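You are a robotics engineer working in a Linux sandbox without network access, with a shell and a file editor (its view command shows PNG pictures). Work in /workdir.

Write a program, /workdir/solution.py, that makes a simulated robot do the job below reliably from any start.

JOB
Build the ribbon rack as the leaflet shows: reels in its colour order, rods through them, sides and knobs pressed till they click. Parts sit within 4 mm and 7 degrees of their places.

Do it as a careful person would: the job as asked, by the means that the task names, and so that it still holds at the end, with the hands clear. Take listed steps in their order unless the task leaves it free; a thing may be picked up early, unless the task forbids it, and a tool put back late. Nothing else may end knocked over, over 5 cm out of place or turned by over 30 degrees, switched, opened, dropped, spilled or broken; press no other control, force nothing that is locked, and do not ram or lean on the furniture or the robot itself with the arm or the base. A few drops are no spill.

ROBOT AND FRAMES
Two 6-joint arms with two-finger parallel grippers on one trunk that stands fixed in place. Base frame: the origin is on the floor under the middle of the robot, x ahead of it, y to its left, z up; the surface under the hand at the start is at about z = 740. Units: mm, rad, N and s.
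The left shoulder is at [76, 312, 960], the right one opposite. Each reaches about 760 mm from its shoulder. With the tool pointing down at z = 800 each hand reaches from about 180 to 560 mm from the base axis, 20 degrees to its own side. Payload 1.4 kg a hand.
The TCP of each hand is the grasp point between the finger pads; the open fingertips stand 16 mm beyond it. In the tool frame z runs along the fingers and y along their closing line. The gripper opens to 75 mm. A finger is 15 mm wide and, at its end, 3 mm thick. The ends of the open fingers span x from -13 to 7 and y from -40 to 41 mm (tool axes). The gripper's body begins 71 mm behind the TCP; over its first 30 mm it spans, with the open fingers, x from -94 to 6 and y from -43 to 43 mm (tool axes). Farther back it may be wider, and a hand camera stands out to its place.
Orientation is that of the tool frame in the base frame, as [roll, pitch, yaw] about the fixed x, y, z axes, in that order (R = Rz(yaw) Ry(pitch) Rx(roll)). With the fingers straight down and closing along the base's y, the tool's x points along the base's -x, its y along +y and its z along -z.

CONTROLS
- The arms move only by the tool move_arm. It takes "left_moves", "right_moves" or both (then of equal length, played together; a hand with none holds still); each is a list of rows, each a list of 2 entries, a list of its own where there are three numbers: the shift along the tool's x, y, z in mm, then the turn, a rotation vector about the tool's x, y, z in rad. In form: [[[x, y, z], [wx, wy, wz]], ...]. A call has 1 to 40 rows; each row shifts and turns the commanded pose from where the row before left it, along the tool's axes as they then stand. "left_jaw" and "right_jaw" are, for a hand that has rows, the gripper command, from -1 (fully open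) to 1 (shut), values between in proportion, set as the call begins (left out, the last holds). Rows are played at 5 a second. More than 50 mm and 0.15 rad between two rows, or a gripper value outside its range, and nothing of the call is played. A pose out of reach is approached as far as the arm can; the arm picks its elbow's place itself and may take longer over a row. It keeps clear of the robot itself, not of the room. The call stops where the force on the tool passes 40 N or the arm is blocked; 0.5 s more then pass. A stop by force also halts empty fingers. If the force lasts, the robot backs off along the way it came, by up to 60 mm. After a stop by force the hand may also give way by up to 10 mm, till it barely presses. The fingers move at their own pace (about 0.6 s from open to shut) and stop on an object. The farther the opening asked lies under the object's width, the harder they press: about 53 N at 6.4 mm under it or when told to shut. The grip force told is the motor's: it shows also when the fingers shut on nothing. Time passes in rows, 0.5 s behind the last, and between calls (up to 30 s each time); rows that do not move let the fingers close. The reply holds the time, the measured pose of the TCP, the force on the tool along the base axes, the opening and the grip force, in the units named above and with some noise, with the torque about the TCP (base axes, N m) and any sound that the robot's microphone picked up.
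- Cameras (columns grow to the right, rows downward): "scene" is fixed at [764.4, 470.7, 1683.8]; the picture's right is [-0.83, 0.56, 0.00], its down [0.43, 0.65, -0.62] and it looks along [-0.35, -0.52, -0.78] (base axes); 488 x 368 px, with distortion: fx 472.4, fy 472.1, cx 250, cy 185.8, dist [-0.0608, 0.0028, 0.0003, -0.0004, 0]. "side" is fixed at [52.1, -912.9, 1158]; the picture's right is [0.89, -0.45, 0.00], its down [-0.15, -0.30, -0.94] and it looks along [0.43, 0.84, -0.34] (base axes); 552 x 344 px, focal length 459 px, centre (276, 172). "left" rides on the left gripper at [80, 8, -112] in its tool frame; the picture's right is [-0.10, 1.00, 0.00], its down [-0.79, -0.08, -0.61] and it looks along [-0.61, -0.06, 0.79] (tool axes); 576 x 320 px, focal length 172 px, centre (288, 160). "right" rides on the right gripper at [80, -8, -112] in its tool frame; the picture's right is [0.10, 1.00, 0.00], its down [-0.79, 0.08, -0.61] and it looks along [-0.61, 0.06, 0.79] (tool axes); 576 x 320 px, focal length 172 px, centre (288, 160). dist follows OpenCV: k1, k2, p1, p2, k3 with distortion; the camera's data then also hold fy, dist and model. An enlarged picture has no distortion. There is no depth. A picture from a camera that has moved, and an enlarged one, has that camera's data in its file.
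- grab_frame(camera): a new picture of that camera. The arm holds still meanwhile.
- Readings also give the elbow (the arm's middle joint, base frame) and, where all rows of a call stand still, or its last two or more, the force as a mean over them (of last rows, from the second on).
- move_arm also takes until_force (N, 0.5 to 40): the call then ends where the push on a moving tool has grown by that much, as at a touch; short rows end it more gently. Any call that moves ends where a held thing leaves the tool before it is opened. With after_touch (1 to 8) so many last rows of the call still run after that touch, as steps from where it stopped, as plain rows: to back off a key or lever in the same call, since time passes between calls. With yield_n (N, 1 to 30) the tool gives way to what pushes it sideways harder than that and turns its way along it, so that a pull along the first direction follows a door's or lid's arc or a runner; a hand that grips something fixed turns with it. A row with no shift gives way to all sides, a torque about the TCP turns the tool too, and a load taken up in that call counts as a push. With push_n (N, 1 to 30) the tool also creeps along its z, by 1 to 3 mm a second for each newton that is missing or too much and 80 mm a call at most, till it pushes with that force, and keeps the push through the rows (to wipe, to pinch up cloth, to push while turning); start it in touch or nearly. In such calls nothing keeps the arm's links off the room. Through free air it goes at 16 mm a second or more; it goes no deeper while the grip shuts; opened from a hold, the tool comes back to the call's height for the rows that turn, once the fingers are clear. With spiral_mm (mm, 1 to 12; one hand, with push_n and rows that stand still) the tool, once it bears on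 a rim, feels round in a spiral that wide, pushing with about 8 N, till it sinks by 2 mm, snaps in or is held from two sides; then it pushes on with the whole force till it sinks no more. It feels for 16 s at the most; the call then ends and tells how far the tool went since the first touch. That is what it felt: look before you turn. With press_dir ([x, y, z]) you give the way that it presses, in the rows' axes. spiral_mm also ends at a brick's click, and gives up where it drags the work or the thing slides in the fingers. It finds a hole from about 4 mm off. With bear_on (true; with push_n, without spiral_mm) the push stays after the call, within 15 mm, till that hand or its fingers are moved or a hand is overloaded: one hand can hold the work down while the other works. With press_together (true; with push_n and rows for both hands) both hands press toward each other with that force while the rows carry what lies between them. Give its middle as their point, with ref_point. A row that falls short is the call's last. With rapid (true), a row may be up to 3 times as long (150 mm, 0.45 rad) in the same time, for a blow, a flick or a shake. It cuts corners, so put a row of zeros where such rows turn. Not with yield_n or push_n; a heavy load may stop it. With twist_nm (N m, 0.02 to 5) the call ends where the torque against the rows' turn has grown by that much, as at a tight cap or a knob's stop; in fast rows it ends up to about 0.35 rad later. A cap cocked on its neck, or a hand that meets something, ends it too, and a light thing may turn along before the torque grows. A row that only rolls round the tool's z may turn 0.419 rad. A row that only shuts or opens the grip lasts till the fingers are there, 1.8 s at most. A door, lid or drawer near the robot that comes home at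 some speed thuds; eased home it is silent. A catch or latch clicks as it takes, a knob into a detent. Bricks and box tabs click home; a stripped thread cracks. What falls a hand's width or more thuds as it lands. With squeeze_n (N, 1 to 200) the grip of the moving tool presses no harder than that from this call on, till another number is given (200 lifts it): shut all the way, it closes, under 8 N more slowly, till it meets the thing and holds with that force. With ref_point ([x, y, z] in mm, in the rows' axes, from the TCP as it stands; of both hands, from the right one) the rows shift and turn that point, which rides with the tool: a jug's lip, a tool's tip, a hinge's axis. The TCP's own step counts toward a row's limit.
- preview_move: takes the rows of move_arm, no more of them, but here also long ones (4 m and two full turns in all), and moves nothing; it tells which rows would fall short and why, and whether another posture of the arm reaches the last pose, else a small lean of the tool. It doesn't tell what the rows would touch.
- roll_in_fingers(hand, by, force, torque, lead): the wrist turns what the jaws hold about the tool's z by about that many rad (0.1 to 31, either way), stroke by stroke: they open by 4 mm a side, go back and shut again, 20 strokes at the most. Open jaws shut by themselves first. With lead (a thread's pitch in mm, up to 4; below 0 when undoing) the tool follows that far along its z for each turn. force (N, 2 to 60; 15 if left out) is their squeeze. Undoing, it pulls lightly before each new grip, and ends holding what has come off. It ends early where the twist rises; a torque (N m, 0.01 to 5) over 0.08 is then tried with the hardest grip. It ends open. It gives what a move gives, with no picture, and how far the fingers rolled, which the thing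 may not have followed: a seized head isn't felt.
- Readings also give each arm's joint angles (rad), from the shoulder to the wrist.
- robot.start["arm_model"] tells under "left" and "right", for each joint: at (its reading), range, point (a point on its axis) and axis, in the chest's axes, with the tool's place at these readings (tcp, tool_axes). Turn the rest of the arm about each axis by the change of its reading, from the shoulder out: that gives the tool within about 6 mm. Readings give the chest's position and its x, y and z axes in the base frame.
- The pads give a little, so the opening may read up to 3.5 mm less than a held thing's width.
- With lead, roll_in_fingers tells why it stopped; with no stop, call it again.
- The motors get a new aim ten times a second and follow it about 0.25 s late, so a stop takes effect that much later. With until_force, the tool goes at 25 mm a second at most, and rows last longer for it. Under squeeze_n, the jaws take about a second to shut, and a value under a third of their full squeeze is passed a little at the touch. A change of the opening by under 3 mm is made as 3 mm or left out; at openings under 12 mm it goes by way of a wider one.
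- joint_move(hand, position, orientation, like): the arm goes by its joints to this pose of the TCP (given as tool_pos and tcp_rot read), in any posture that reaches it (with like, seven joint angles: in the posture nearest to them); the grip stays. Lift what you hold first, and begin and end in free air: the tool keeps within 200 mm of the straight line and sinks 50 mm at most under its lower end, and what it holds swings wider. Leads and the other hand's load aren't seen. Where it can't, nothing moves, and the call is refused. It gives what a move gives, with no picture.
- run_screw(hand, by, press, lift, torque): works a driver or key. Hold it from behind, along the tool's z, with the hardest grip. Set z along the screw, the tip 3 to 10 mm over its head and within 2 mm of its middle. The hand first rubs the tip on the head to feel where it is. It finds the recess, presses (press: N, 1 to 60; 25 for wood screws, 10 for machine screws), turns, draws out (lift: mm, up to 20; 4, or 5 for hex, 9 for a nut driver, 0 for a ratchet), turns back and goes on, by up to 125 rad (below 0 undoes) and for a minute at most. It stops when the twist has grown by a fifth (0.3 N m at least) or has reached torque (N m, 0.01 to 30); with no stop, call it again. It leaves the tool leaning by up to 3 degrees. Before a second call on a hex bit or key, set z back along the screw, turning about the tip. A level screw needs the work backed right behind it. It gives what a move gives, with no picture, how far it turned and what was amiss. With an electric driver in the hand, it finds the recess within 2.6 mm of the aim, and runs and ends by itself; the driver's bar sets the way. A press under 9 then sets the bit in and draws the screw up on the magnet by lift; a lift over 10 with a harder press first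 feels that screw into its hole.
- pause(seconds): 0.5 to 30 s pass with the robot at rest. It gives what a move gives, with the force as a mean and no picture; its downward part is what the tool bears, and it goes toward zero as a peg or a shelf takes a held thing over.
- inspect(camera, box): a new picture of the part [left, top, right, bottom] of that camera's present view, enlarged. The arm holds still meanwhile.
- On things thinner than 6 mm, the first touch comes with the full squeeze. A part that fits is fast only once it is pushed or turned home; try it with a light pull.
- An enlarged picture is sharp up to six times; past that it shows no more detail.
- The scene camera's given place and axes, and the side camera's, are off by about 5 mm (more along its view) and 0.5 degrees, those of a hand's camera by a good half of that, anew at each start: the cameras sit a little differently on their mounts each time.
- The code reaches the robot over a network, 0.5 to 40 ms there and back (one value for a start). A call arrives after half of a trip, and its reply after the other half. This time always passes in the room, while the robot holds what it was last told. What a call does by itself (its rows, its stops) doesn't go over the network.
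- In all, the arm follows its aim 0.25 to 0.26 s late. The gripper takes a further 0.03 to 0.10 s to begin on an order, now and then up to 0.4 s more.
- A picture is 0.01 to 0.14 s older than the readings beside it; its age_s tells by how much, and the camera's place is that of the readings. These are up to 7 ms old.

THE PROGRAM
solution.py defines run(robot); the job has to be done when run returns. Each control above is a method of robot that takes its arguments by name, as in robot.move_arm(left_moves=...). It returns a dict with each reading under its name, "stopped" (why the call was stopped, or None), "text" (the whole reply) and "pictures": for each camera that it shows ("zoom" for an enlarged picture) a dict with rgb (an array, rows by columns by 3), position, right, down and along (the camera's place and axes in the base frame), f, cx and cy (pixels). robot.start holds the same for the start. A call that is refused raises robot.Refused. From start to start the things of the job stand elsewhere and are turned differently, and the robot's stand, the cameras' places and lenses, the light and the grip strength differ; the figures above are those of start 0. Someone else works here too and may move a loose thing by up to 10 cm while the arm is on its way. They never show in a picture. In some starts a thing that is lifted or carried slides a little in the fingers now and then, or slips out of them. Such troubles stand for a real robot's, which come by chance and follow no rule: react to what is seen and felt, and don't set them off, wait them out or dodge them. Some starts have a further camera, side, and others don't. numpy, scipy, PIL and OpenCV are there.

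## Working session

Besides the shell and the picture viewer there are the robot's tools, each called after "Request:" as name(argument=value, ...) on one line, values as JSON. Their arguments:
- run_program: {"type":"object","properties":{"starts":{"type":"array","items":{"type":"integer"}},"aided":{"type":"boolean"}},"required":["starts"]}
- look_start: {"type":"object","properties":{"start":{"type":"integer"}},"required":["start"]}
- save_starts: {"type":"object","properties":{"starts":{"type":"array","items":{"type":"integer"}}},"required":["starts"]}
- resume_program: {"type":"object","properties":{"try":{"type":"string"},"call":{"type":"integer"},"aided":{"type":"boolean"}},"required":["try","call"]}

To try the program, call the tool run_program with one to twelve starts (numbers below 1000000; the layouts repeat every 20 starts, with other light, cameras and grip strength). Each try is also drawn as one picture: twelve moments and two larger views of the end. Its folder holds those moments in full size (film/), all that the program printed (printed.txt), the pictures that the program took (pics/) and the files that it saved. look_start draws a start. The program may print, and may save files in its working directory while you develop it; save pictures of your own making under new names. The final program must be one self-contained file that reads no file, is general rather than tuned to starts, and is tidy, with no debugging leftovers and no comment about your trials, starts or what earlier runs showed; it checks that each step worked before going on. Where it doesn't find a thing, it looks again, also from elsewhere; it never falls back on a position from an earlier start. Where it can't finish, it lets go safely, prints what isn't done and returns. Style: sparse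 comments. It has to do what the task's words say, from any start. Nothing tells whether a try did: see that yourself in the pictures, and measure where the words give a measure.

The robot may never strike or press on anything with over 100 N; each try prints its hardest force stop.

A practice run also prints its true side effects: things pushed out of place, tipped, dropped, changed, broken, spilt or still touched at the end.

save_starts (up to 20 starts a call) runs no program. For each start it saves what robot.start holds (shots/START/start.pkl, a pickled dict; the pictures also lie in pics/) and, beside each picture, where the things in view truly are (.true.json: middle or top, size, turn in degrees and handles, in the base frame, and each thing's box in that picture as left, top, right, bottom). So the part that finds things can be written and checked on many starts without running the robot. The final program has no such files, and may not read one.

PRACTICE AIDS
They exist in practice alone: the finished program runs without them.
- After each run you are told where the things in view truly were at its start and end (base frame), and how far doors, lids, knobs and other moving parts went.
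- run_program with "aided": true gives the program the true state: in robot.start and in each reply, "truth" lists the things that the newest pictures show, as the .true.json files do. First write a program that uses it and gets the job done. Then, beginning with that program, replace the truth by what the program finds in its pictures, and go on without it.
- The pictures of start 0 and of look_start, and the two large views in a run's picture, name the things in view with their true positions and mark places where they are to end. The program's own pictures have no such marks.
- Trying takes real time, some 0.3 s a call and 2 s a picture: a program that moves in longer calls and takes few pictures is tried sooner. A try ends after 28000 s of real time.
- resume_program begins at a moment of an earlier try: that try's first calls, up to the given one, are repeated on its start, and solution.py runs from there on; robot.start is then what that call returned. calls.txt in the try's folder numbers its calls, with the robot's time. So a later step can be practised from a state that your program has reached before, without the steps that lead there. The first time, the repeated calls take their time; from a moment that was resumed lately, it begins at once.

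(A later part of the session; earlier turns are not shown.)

```bash
cd /workdir && grep -n "blocked\|stopped in" runs/030_*/log.txt | cut -c1-210; sed -n 425,462p runs/030_start61/log.txt | cut -c1-170
```

```text
runs/030_start61/log.txt:425:      #490 move_arm heard: snap|stops so far: 1|stopped in row 3 (left hand): the arm was blocked; the commanded pose is now the measured one
runs/030_start61/log.txt:522:      #554 move_arm stops so far: 2|stopped in row 3 (left hand): the arm was blocked; the commanded pose is now the measured one
runs/030_start61/log.txt:573:      #587 move_arm stops so far: 3|stopped in row 3 (left hand): the arm was blocked; the commanded pose is now the measured one
runs/030_start61/log.txt:662:      #647 move_arm stops so far: 4|stopped in row 3 (left hand): the arm was blocked; the commanded pose is now the measured one
runs/030_start61/log.txt:712:      #679 move_arm stops so far: 5|stopped in row 3 (left hand): the arm was blocked; the commanded pose is now the measured one
runs/030_start61/log.txt:802:      #740 move_arm stops so far: 6|stopped in row 3 (left hand): the arm was blocked; the commanded pose is now the measured one
runs/030_start61/log.txt:853:      #773 move_arm stops so far: 7|stopped in row 3 (left hand): the arm was blocked; the commanded pose is now the measured one
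runs/030_start61/log.txt:968:      #848 move_arm stops so far: 8|stopped in row 3 (left hand): the arm was blocked; the commanded pose is now the measured one
runs/030_start61/log.txt:1019:      #881 move_arm stops so far: 9|stopped in row 3 (left hand): the arm was blocked; the commanded pose is now the measured one
runs/030_start61/log.txt:1143:      #961 move_arm stops so far: 10|stopped in row 3 (left hand): the arm was blocked; the commanded pose is now the measured one
runs/030_start61/log.txt:1150:    #964 move_arm heard: thud|stops so far: 10|stopped in row 29 (left hand): the held thing left the tool; the commanded pose is now the measured one
runs/030_start61/log.txt:1152:    SNAG a move was cut short: stopped in row 29 (left hand): the held thing left the tool; the commanded pose is now the measured one
runs/030_start61/log.txt:1189:END took 3171 cpu 228 {'joint_move': 71, 'move_arm': 2603, 'inspect': 127, 'grab_frame': 74, 'pause': 28} 1656.0 978 ['the left knob does not click', 'the left knob does not click'
runs/030_start65/log.txt:147:    #156 move_arm stopped in row 9 (right hand): the held thing left the tool; the commanded pose is now the measured one
runs/030_start65/log.txt:148:    SNAG a move was cut short: stopped in row 9 (right hand): the held thing left the tool; the commanded pose is now the measured one
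runs/030_start65/log.txt:699:END took 2571 cpu 208 {'joint_move': 20, 'move_arm': 2028, 'inspect': 163, 'grab_frame': 79, 'pause': 25} 1303.8 835 ['a move was cut short: stopped in row 9 (right hand): the held 
runs/030_start72/log.txt:97:    #105 move_arm stopped in row 7 (left hand): the held thing left the tool; the commanded pose is now the measured one
runs/030_start72/log.txt:98:    SNAG a move was cut short: stopped in row 7 (left hand): the held thing left the tool; the commanded pose is now the measured one
runs/030_start72/log.txt:138:END took 454 cpu 127 {'joint_move': 11, 'move_arm': 189, 'inspect': 11, 'grab_frame': 17, 'pause': 54} 309.8 149 ['a move was cut short: stopped in row 7 (left hand): the held thing
      #490 move_arm heard: snap|stops so far: 1|stopped in row 3 (left hand): the arm was blocked; the commanded pose is now the measured one
      #491 joint_move stops so far: 1
      #492 joint_move stops so far: 1
      push right F [ 0.0 -0.3  0.2] at [-44.2 -89.5  57.4] left F [-0.2  0.6  0.2] at [-45.4  91.2  49.8]
    #493 move_arm stops so far: 1
    #494 move_arm stops so far: 1
    glide x1 miss [-0.2 -1.0  1.0] [ 0.1 -0.2 -0.3]
    #495 move_arm stops so far: 1
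    #496 move_arm stops so far: 1
    glide x1 miss [ 0.2 -2.2 -0.7] [-0.5 -0.0  0.3]
CHECKPOINT right knob call 496
#496 t829 install left knob
  #497 t829 pick left knob right cost 8.6 w22 z[ 0.0  0.3 -1.0] rest [ 35.0 152.9]
    #498 move_arm stops so far: 1
    #499 move_arm stops so far: 1
    #500 move_arm stops so far: 1
    #501 look r p146 ag 0.76 d0.7 b0.60 | 0.74 [ 35.1 200.3  10.8] r [0.0 0.2]
    #502 move_arm stops so far: 1
    glide x1 miss [ 0.5 -0.8 -0.8] [-0.1 -0.2 -0.1]
    #503 look r p147 ag 0.74 d0.5 b0.60 | 0.68 [ 35.1 200.1  10.8] r [0.1 0.0]
    #504 move_arm stops so far: 1
    glide x1 miss [1.5 0.5 2.4] [ 0.2 -0.4 -0.1]
    #505 move_arm stops so far: 1
    #506 move_arm stops so far: 1
    #507 move_arm stops so far: 1
    settle x3 miss [-1.0  0.3  0.6] [-0.2 -0.1 -0.3]
    #508 move_arm stops so far: 1
    jaws r 20.5
    #509 look r p148 ag 0.73 d0.5 b0.60 | 0.57 [ 38.3 199.1  10.1] r [-0.2 -0.4] slip 0.2
    #510 move_arm stops so far: 1
    glide x1 miss [ 0.6 -0.5 -0.7] [ 0.2  0.1 -0.1]
  #510 t865 put_down right
    #511 move_arm stops so far: 1
    #512 look r p149 ag 0.71 d1.4 b0.71 | 0.60 [ 36.7 154.6  40.4] r [  0.2 -89.7] slip -0.1 | base [-0.3 -0.5  0.0] r [ 0.0 -0.0  0.1]
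    #513 move_arm stops so far: 1
    glide x1 miss [ 0.8 -0.7  0.4] [ 0.0  0.0 -0.2]
    #514 look r p150 ag 0.70 d1.0 b0.71 | 0.55 [ 37.1 152.6  22.8] r [-0.5 89.4] slip -0.4
    #515 move_arm stops so far: 1
```

```bash
cd /workdir && for s in 60 63 65 68 70 75 76 78 79; do echo "== $s"; awk '/set_knob/{on=1} /CHECKPOINT/{on=0} on&&/push|heard/' runs/030_start$s/log.txt | grep -B1 -A1 heard | grep push | sed 's/ \+/ /g' | cut -c1-130; done
```

```text
== 60
 push right F [ 1.1 -9.8 -0.7] at [-43.6 -89.7 56.9] left F [-1.8 11.0 -1.4] at [-45.3 87.7 51.6]
 push right F [ -1.5 -14.3 -1.2] at [-43.8 -87.7 57.5] left F [-0.3 15.8 -3.8] at [-45.3 86.8 52.4]
 push right F [-2.8 -6.1 -1.2] at [ 45.3 -89.2 54.0] left F [-4.2 11.1 -1.6] at [45.1 86.0 51.9]
 push right F [ -1.2 -11.2 -1.7] at [ 44.9 -87.1 54.5] left F [-3.1 14.9 -2.7] at [44.7 84.1 53.1]
== 63
 push right F [ 3.4 -11.6 -1.3] at [-44.2 -88.7 57.5] left F [-1.8 10.6 -3.1] at [-45.2 89.9 50.5]
 push right F [ -0.0 -13.4 -2.0] at [-45.7 -87.0 58.0] left F [ 0.0 13.3 -3.7] at [-45.1 88.6 51.5]
 push right F [ 2.7 -12.7 -2.4] at [ 43.5 -85.5 56.7] left F [-2.1 13.9 -4.1] at [42.6 87.6 52.4]
 push right F [ 4.5 -18.0 -2.8] at [ 42.8 -83.6 57.1] left F [ 0.1 16.6 -3.4] at [42.3 85.7 53.7]
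== 65
 push right F [-0.2 -7.6 -0.2] at [-44.0 -89.1 57.4] left F [-1.2 9.9 -2.0] at [-44.5 88.3 51.5]
 push right F [ 1.3 -14.6 -1.2] at [-44.8 -87.2 58.0] left F [-1.5 16.0 -2.9] at [-44.8 86.8 52.6]
 push right F [ 0.1 -13.5 -1.5] at [ 45.3 -85.4 55.3] left F [-4.4 16.3 -2.8] at [46.0 85.6 53.9]
 push right F [ 1.4 -17.5 -1.8] at [ 44.9 -83.4 56.0] left F [-2.7 19.9 -4.3] at [45.8 84.3 54.8]
== 68
 push right F [ 4.4 -14.3 -0.7] at [-45.3 -87.8 58.0] left F [ 0.8 15.0 -2.1] at [-45.9 88.3 50.8]
 push right F [ 2.3 -18.4 -1.4] at [-45.8 -85.5 58.6] left F [-1.3 20.1 -3.5] at [-46.0 87.3 51.7]
 push right F [ 2.1 -8.5 -0.7] at [ 44.7 -87.2 56.2] left F [-1.9 9.6 -0.9] at [43.4 88.8 50.3]
 push right F [ 4.0 -13.0 -1.6] at [ 44.4 -84.5 56.8] left F [-5.2 16.5 -2.1] at [42.8 87.1 51.2]
== 70
 push right F [-0.8 -7.6 0.0] at [-40.8 -89.0 56.2] left F [ 0.3 11.3 -1.4] at [-44.3 87.2 51.9]
 push right F [ 2.8 -15.1 0.1] at [-40.6 -87.5 56.5] left F [-1.4 16.4 -2.1] at [-44.7 86.1 52.8]
 push right F [ 3.4 -16.7 -0.9] at [ 48.1 -89.5 57.8] left F [-2.2 16.8 -2.4] at [46.1 86.1 52.7]
 push right F [ 1.2 -18.8 0.9] at [ 48.3 -87.7 58.2] left F [-3.3 21.5 -3.0] at [45.9 85.1 53.6]
== 75
 push right F [ 0.2 -8.7 -0.4] at [-43.5 -90.6 56.4] left F [-4.2 11.8 -0.9] at [-44.2 88.6 52.6]
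 push right F [ -0.0 -13.2 -0.6] at [-44.6 -88.4 57.0] left F [-0.1 13.5 -4.5] at [-44.5 86.9 53.5]
 push right F [ 3.6 -8.9 -0.2] at [ 45.9 -88.4 55.9] left F [-0.2 8.9 -2.1] at [43.7 87.9 51.1]
 push right F [ 0.3 -13.6 0.1] at [ 44.8 -85.5 56.7] left F [-1.7 14.8 -2.5] at [43.5 85.8 52.2]
== 76
 push right F [ 2.5 -14.5 -1.4] at [-45.8 -89.3 57.2] left F [-3.8 16.6 -2.6] at [-44.6 88.3 51.7]
 push right F [ -0.3 -17.2 -1.1] at [-46.7 -87.4 57.5] left F [-3.0 21.9 -3.1] at [-44.7 87.4 52.4]
 push right F [ 2.4 -12.2 -2.4] at [ 43.7 -86.1 57.9] left F [-1.0 14.6 -2.6] at [44.8 86.3 52.4]
 push right F [ 4.1 -17.5 -0.2] at [ 42.7 -84.7 57.7] left F [-2.8 18.8 -3.6] at [44.2 84.6 53.4]
== 78
 push right F [-0.9 -9.4 -1.1] at [-42.7 -91.0 57.0] left F [-3.1 8.8 -1.0] at [-45.7 87.6 51.8]
 push right F [ -2.4 -14.8 -2.2] at [-42.2 -88.9 57.9] left F [-2.7 15.4 -1.5] at [-45.8 86.7 52.2]
 push right F [-1.3 -9.3 -1.3] at [ 46.4 -86.0 58.9] left F [-5.3 9.4 -0.5] at [44.4 87.9 50.3]
 push right F [ 1.9 -13.4 -0.9] at [ 47.1 -83.2 59.9] left F [-3.1 16.3 -2.5] at [44.1 86.4 51.0]
== 79
 push right F [ 0.1 -9.0 0.9] at [-43.3 -88.3 57.1] left F [-2.4 10.9 -2.1] at [-44.9 88.4 51.1]
 push right F [ -0.9 -14.2 -1.2] at [-43.8 -85.8 57.6] left F [-1.4 14.4 -2.5] at [-44.9 87.1 51.9]
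 push right F [-0.6 -7.7 -2.0] at [ 45.4 -86.4 57.3] left F [ 0.8 7.7 -1.5] at [44.6 87.5 49.5]
 push right F [ 7.2 -13.4 -1.2] at [ 45.1 -83.8 57.7] left F [ 0.4 12.8 -2.0] at [44.1 85.3 50.5]
```

```bash
cd /workdir && ls && wc -l src/*.py && cat src/j_rack.py src/k_job.py
```

```text
build.py
dev.py
devlib.py
e1.py
e2.py
e3.py
e4.py
ed.py
eyes.pkl
eyes2.pkl
eyes6.pkl
go.sh
hooks.py
lg.sh
mkck.py
mont.py
ov.sh
pics
plot.py
rect.py
rl.py
rod.sh
runs
shots
sm.sh
solution.py
src
src_024
src_025
src_029
src_030
start0
t1.py
t10.py
t11.py
t12.py
t13.py
t14.py
t15.py
t16.py
t17.py
t19.py
t2.py
t20.py
t21.py
t22.py
t23.py
t24.py
t25.py
t26.py
t3.py
t4.py
t5.py
t6.py
t7.py
t8.py
t9.py
v
x1.py
x10.py
x11.py
x12.py
x13.py
x14.py
x15.py
x16.py
x17.py
x18.py
x19.py
x2.py
x20.py
x21.py
x22.py
x23.py
x24.py
x25.py
x3.py
x4.py
x5.py
x6.py
x7.py
x8.py
x9.py
    76 src/a_math.py
   121 src/b_shapes.py
    78 src/c_kit.py
    18 src/c_kit2.py
   183 src/d_vision.py
   103 src/d_vision2.py
    54 src/d_vision3.py
    95 src/d_vision4.py
    58 src/e_chain.py
   156 src/f_arm.py
   274 src/g_cell.py
   167 src/h_plan.py
   133 src/i_a_find.py
   150 src/i_b_handle.py
   268 src/j_rack.py
   118 src/k_job.py
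  2052 total
STIR = np.array([(0, 0), (0, 1), (1, 0), (-1, 0), (0, -1), (1, 1.5), (-1, 1.5), (1.5, -1.5), (-1.5, -1.5), (0, 2.5), (0, -2.5)])
BACKING = np.array([turn(EY, roll) @ hold for _, hold in grasps(0, [(0, 13, -2)], [-90], EX, (-60, -52, -45), (0, 0, 14))
                    for roll in (0, -12, 12, -24, 24)])


def reel_pose(place, lean, y, z):
    """A reel that leans by so many degrees, the foot of its low flange `y` from the pocket's wall and `z` over the floor."""
    return place @ pose((0, y - 11.7, z - 27)) @ turn(EX, lean) @ pose((0, 10.7, 27))


def side_pose(place, tip, lean, x, y, z):
    """A side that is tipped and leans inward, the low corner of its tenon that far from the slot's inner corner."""
    out = np.sign(place[1, 3])
    return place @ pose((x - 40.6, out * (y - 6.3), z)) @ turn(EY, -tip) @ turn(EX, out * lean) @ pose((40, out * 5.85, 12.3))


def rail_pose(place, roll, x, y, z):
    """The rail rolled about its underside, which is that far from the pegs' tops."""
    return place @ pose((x, y, z + 4.6)) @ turn(EY, -roll) @ pose(5.75 * EZ)


def way_in(part, place):
    """Poses on the base that one grip must serve for, from the place outwards."""
    if part.kind == "reel":
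        return [place, reel_pose(place, 14, 2, 8), reel_pose(place, 14, -9, 54)]
    if part.kind == "side":
        return [place, side_pose(place, 7, 4, 4, 3, 3), side_pose(place, 0, 0, 0, 4, 50)]
    if part.kind == "rail":
        return [place, rail_pose(place, 20, -2.5, 0, 3), rail_pose(place, 0, 0, 0, 35)]
    way = ((0, 80, 0), (0, 165, 0), (0, 175, 20)) if part.kind == "rod" else ((0, -25, 0), (0, -45, 20))
    return [place, *place @ pose(way)]


class Builder(Handler):
    """Putting each kind of part into the rack. Places are poses on the base."""

    def fetch(self, part, place):
        """Take the part in a grip that serves for its way in, by way of a rest if need be.

        Returns the arm, and a function from the part's pose on the base to the tool's pose.
        """
        arms = self.arms[1:] if part.kind == "knob" else self.arms
        for _ in range(4):
            if all(arm.load is not part for arm in self.arms):
                self.carry = plan_carry(self, part, self.base.T @ way_in(part, place), arms)
                self.pick(part, self.carry)
            arm, rest = self.carry.arm, self.carry.rest
            goal = rest is None and self.aim(arm, self.base.T @ way_in(part, place), 8)
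            if goal:
                if part.kind != "reel":
                    self.look(self.other(arm))
                return arm, lambda T: goal(self.base.T @ T)
            self.put_down(arm, rest)
        raise Snag(f"the {part.name} cannot be taken the right way")

    def check_rack(self, seen):
        if seen[self.base] < 0.25:
            self.suspects.add(self.base)
            raise Snag("the rack is not where it was")

    def sits(self, part, place):
        T = inv(place) @ inv(self.base.T) @ part.T
        square = abs(T[1, 1]) if KINDS[part.kind].round else np.abs(np.diag(T)).min()
        return norm(T[:3, 3]) < 3 and square > np.cos(np.radians(5))

    def count_in(self, part, place):
        part.T = self.base.T @ place
        self.built.append(part)

    def let_sit(self, arm, place):
        """Let go of a part that only rests in its place, and see that it does."""
        part = arm.load
        part.T = self.holding(arm, arm.tool, self.base.T @ place) @ arm.grip
        self.release(arm)
        self.look_at(arm, part, least=0.42)
        if not self.sits(part, place):
            raise Snag(f"the {part.name} does not sit in its place")
        self.count_in(part, place)

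    def let_stay(self, arm, place, back):
        part, arm.load = arm.load, None
        self.count_in(part, place)
        self.release(arm, back)

    def set_reel(self, arm, goal, place):
        """Dip one flange into the pocket, slide it up to the wall and stand the reel up."""
        part, up = arm.load, place[:3, :3] @ unit((0, -0.25, 1))

        def at(*how):
            return goal(reel_pose(place, *how))

        self.hover(arm, at(14, 1, 15), up, 30)
        self.check_rack(self.look_held(arm, part.at, 1, least=0.5))
        for _ in range(3):
            self.glide(arm, at(14, 2, 16), pace=8)
            self.look_held(arm, part.at - 10 * EZ)
            middle = arm.grip[:3, 3]
            self.settle(arm, at(14, 2, 15), 10 * up, 1.8, middle, 4)
            if self.steer(arm, at(14, 4.5, 3.5), middle, (3, 2.5, 2)) and self.steer(arm, at(14, -1.5, 3), middle, (4, 2.7, 4)):
                self.glide(arm, at(14, -1, -0.5), at(7, -1.2, -0.5), pace=3, free=False)
                self.steer(arm, at(0, 0, 0), middle, (3, 3, 3))
                self.look_held(arm, part.at - 10 * EZ)
                if part.at[2] + 14 * abs(part.T[2, 1]) < AXLE + 5:
                    return self.let_sit(arm, place)
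            self.glide(arm, nudged(arm.tool, 12 * EZ), pace=5, free=False)
        raise Snag(f"the {part.name} does not go in")

    def set_side(self, arm, goal, place):
        """Slide one corner of the tenon along the pockets' wall into the slot and up to its end, level it and press."""
        part = arm.load

        def at(*how):
            return goal(side_pose(place, *how))

        def depths(**how):
            self.check_rack(self.look_held(arm, apply(self.base.T @ place, 35 * EZ), 1, True, **how))
            return DECK - np.array(sorted(self.in_rack(part, [(-40, 0, -12.3), (40, 0, -12.3)]).tolist()))[:, 2]

        def slide(*stops):
            self.glide(arm, *(at(*how) for how in stops), pace=2.5, free=False)
            return depths()

        def find_slot(lean, push):
            self.glide(arm, at(7, lean, 4, 4, 15), pace=8)
            depths()
            if self.steer(arm, at(7, lean, 4, 4, 3), arm.grip[:3, 3], (3, 3, 2)):
                slide((7, lean, 4, -push, 3))
                ways = ((-push, 1), (-push / 2, -6)), ((4, -7),), ((-push, -8),)
                return any(slide(*((7, lean, 4, y, z) for y, z in way))[0] > 2 for way in ways)

        self.hover(arm, at(0, 0, 0, 6, 0))
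        depths(least=0.55)
        if not any(find_slot(*how) for how in ((4.3, 4), (6, 5), (2.5, 6))):
            raise Snag(f"the {part.name} does not find its slot")
        for push in (4, 6, 8):
            if slide((7, 0.5, 3, 0.4, -6), (7, 0.5, -push, 0.4, -6), (0, 0, -push, 0.4, -7), (0, 0, 0.6, 0.4, -12.3)).min() > 3:
                break
        else:
            raise Snag(f"the {part.name} does not go into its slot")
        for _ in range(3):
            if self.press({arm: (-EZ, apply(self.base.T @ place, 50 * EZ))}):
                return self.let_stay(arm, place, 55 * EZ)
            depths()
            self.glide(arm, at(0, 0, 0.6, 0.4, -12.3), pace=3, free=False)
        raise Snag(f"the {part.name} does not click")

    def set_rod(self, arm, goal, place):
        """Feed the rod in by steps too short to shove the rack, and stir it where it catches."""
        part, tip, hole = arm.load, (0, -148, 0), place[:3, 3]

        def at(y, aside=(0, 0)):
            return goal(place @ pose((aside[0], y, aside[1])))

        def ends(y):
            turns = (0.015, 0.05, 0.015) if y > 50 else 0.004
            self.look_held(arm, apply(self.base.T, hole), 4 if y > 135 else 2, True, turns, 0.4 * (y > 150))
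            return self.in_rack(part, [(0, 0, 0), tip]) - hole

        def feed(y, goal_y, patience):
            beyond, stalls = np.zeros(2), 0
            while y > goal_y and stalls < (patience if y > 14 else 2):
                step = 9 if stalls or y > 139 or 21 < y < 34 else min(22, y - 29) if y > 34 else 24
                aside = beyond + STIR[stalls]
                stir = [at(y + 1, aside)] if stalls else []
                self.glide(arm, *stir, at(max(y - step, -3), aside), pace=4, free=False)
                head, point = ends(y - step)
                beyond = np.clip(beyond + 0.5 * (STIR[stalls] - (point if head[1] > 141 else head)[::2]), -5, 5)
                stalls, y = stalls + 1 if y - head[1] < min(step, y) / 3 else 0, head[1]
                if norm((head + (point - head) * min(y / 148, 1))[::2]) > 4.5:
                    return None
            return y

        self.hover(arm, at(175), least=20)
        self.check_rack(self.look_held(arm, apply(self.base.T, hole), 1, True, least=0.5))
        for _ in range(5):
            self.glide(arm, at(160), pace=6)
            ends(160)
            self.settle(arm, at(153), 8 * EY, 0.8, apply(arm.grip, tip), 4)
            y = feed(ends(153)[0, 1], 139, 3)
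            if y and y < 139:
                break
        else:
            raise Snag(f"the {part.name} does not find its hole")
        y = feed(y, 8, len(STIR))
        if y is None or y > 14:
            raise Snag(f"the {part.name} sticks")
        self.let_stay(arm, place, (0, 40, 25))

    def back_up(self, arm, head):
        """Push the rod's head home to that place and take hold of it, with the fingers clear of the side."""
        arm.width, obstacles = KINDS["rod"].widths[0], self.obstacles(arm)
        for hold, posture, room in zip(BACKING, *arm.inverse(self.base.T @ head @ BACKING)):
            if room > 0 and self.room_at(arm, posture, obstacles, arm.width + SPARE, 4) >= 4:
                break
        else:
            raise Snag("the rod's head cannot be held")

        def at(back):
            return self.base.T @ head @ pose(back * EY) @ hold

        self.jaws(arm, 3)
        self.hover(arm, at(24), unit((0, 1, 1)), 20)
        self.look(arm)
        self.glide(arm, at(24), pace=8)
        self.look(arm, at=apply(self.base.T, head[:3, 3]), zoom=2)
        self.glide(arm, at(7.5), pace=3, free=False)
        self.jaws(arm, arm.width + SPARE)
        self.look(arm, at=apply(self.base.T, head[:3, 3]), zoom=2)
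        self.glide(arm, at(0), pace=3, free=False)
        self.grasp(arm, "rod")

    def set_knob(self, arm, goal, place):
        """Push the knob onto the rod's end while the other hand holds the rod's head."""
        part, backer, head = arm.load, self.other(arm), pose((place[0, 3], HEAD_Y, AXLE))

        def at(y):
            return goal(place @ pose(-y * EY))

        def see(zoom=3, least=0):
            return self.look_held(arm, part.at, zoom, turns=0.015, least=least)

        self.hover(arm, at(45), least=20)
        self.check_rack(see(1, 0.35))
        self.glide(arm, at(28), pace=8)
        see()
        self.back_up(backer, head)
        for _ in range(4):
            see()
            self.settle(arm, at(20), -10 * EY, 0.7, arm.grip[:3, 3])
            see()
            self.steer(arm, at(11), arm.grip[:3, 3], (1.8, 4, 1.8))
            see()
            if norm((self.in_rack(part) - place[:3, 3])[::2]) < 2.6:
                break
            self.glide(arm, at(24), pace=4, free=False)
        else:
            raise Snag(f"the {part.name} does not find its rod")
        self.glide(arm, at(0), pace=3, free=False)
        way = self.base.T[:3, 1]
        if not self.press({arm: (way, part.at), backer: (-way, apply(self.base.T, head[:3, 3]))}):
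            raise Snag(f"the {part.name} does not click")
        self.let_stay(arm, place, (0, -40, 25))
        self.release(backer, (0, 40, 25))

    def set_rail(self, arm, goal, place):
        """Lower the rail rolled, draw it across till its holes catch the pegs, and roll it level."""
        part = arm.load

        def at(*how):
            return goal(rail_pose(place, *how))

        def see(**how):
            return self.look_held(arm, apply(self.base.T, place[:3, 3]), 1, True, **how)

        self.hover(arm, at(0, 0, 0, 0), least=30)
        self.check_rack(see(least=0.55))
        self.glide(arm, at(20, -2.5, 0, 8), pace=8)
        see()
        self.settle(arm, at(20, -2.5, 0, 8), 10 * EZ, 0.8, arm.grip[:3, 3])
        self.glide(arm, at(20, -2.5, 0, -2), pace=3, free=False)
        see()
        self.glide(arm, at(20, 3, 0, -4), at(0, 1, 0, -6), pace=2.5, free=False)
        see()
        self.glide(arm, at(0, 0, 0, -11), pace=3, free=False)
        see()
        if self.in_rack(part, np.outer((-SIDE_Y, SIDE_Y), EY))[:, 2].max() > place[2, 3] + 5:
            raise Snag(f"the {part.name} does not go onto its pegs")
        self.let_sit(arm, place)
def leaflet():
    """The parts in the leaflet's order, with their places on the base."""
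    back, front = ("teal", "blue", "purple", "pink"), ("red", "orange", "yellow", "green")
    steps = [(f"{c} reel", pose((ROW, (k - 1.5) * PITCH, AXLE)) @ turn(EZ, 180)) for k, c in enumerate(back[::-1])]
    steps += [(f"{c} reel", pose((-ROW, (1.5 - k) * PITCH, AXLE))) for k, c in enumerate(front)]
    steps += [("left side", pose((0, SIDE_Y, DECK))), ("right side", pose((0, -SIDE_Y, DECK))),
              ("left rod", pose((ROW, HEAD_Y, AXLE))), ("right rod", pose((-ROW, HEAD_Y, AXLE))),
              ("right knob", pose((-ROW, KNOB_Y, AXLE))), ("left knob", pose((ROW, KNOB_Y, AXLE))), ("rail", pose((0, 0, RAIL_Z)))]
    return dict(steps)


class Job(Builder):
    def __init__(self, robot):
        super().__init__(robot)
        self.places = {self.parts[name]: place for name, place in leaflet().items()}
        self.tries, self.carry = Counter(), None

    def give_up(self, arm):
        self.lost.append(arm.load)
        arm.load = None
        self.jaws(arm, arm.width + 10)

    def recover(self):
        """Bring both hands clear after a snag."""
        self.call("pause", seconds=1)
        for arm in self.arms:
            self.relax(arm)
            if arm.load and self.clicks:
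                self.count_in(arm.load, self.places[arm.load])
                arm.load = None
            elif arm.load and arm.opening < arm.width - 4:
                self.give_up(arm)
        for arm in sorted(self.arms, key=lambda a: bool(a.load)):
            if self.room_at(arm, arm.posture, self.fixtures(arm.load), limit=12) < 12:
                try:
                    self.draw_out(arm) if arm.load else self.release(arm)
                except Snag:
                    if arm.load and self.on_axle(arm.load):
                        self.give_up(arm)
                    self.play({arm: arm.aims([self.raised(arm, arm.posture, arm.tool[2, 3] + 40)])})

    def bring_near(self):
        """Move the rail to where it can be taken, if the rack will be in the way of that."""
        rail, coming = self.parts["rail"], []
        for part, place in self.places.items():
            if part is not rail:
                coming.append(copy.copy(part))
                coming[-1].T = self.base.T @ place
        if all(arm.load is not rail for arm in self.arms):
            self.carry = plan_carry(self, rail, self.base.T @ way_in(rail, self.places[rail]), self.arms, coming)
            if self.carry.rest is None:
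                return
            self.pick(rail, self.carry)
        self.put_down(self.carry.arm, self.carry.rest, coming)

    def install(self, part):
        place, self.clicks = self.places[part], 0
        self.tries[part] += 1
        for arm in self.arms:
            if arm.load and self.tries[part] % 2:
                self.put_down(arm)
        self.survey()
        if part.kind in ("reel", "rail") and self.sits(part, place) and all(arm.load is not part for arm in self.arms):
            return self.count_in(part, place)
        getattr(self, "set_" + part.kind)(*self.fetch(part, place), place)

    def persist(self, step, done=lambda: False, tries=9):
        for n in range(tries):
            try:
                if n:
                    self.recover()
                return done() or step()
            except Snag:
                if n == tries - 1:
                    raise

    def prepare(self):
        self.persist(self.stand_by)
        for arm in self.arms:
            self.persist(lambda: self.wake(arm), tries=3)
        self.persist(lambda: self.survey() or self.bring_near())

    def build(self):
        for part in self.places:
            self.persist(lambda: self.install(part), lambda: part in self.built)

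    def stand_by(self):
        for arm in self.arms:
            self.relax(arm)
        for arm in self.arms:
            self.park(arm)

    def wind_up(self):
        """Put down what is held and take the hands clear."""
        for arm in self.arms:
            if arm.load:
                self.put_down(arm)
        for arm in self.arms:
            self.park(arm)


def run(robot):
    try:
        job = Job(robot)
    except Snag as snag:
        print(f"Nothing is done: {snag}.")
        return
    try:
        job.prepare()
        job.build()
    except Snag as snag:
        print(f"Gave up: {snag}.")
    try:
        job.persist(job.wind_up, tries=3)
    except Snag as snag:
        print(f"The hands may not be clear: {snag}.")
    left = [part.name for part in job.places if part not in job.built]
    print("Not in the rack: " + ", ".join(left) + "." if left else "The rack is built.")
```

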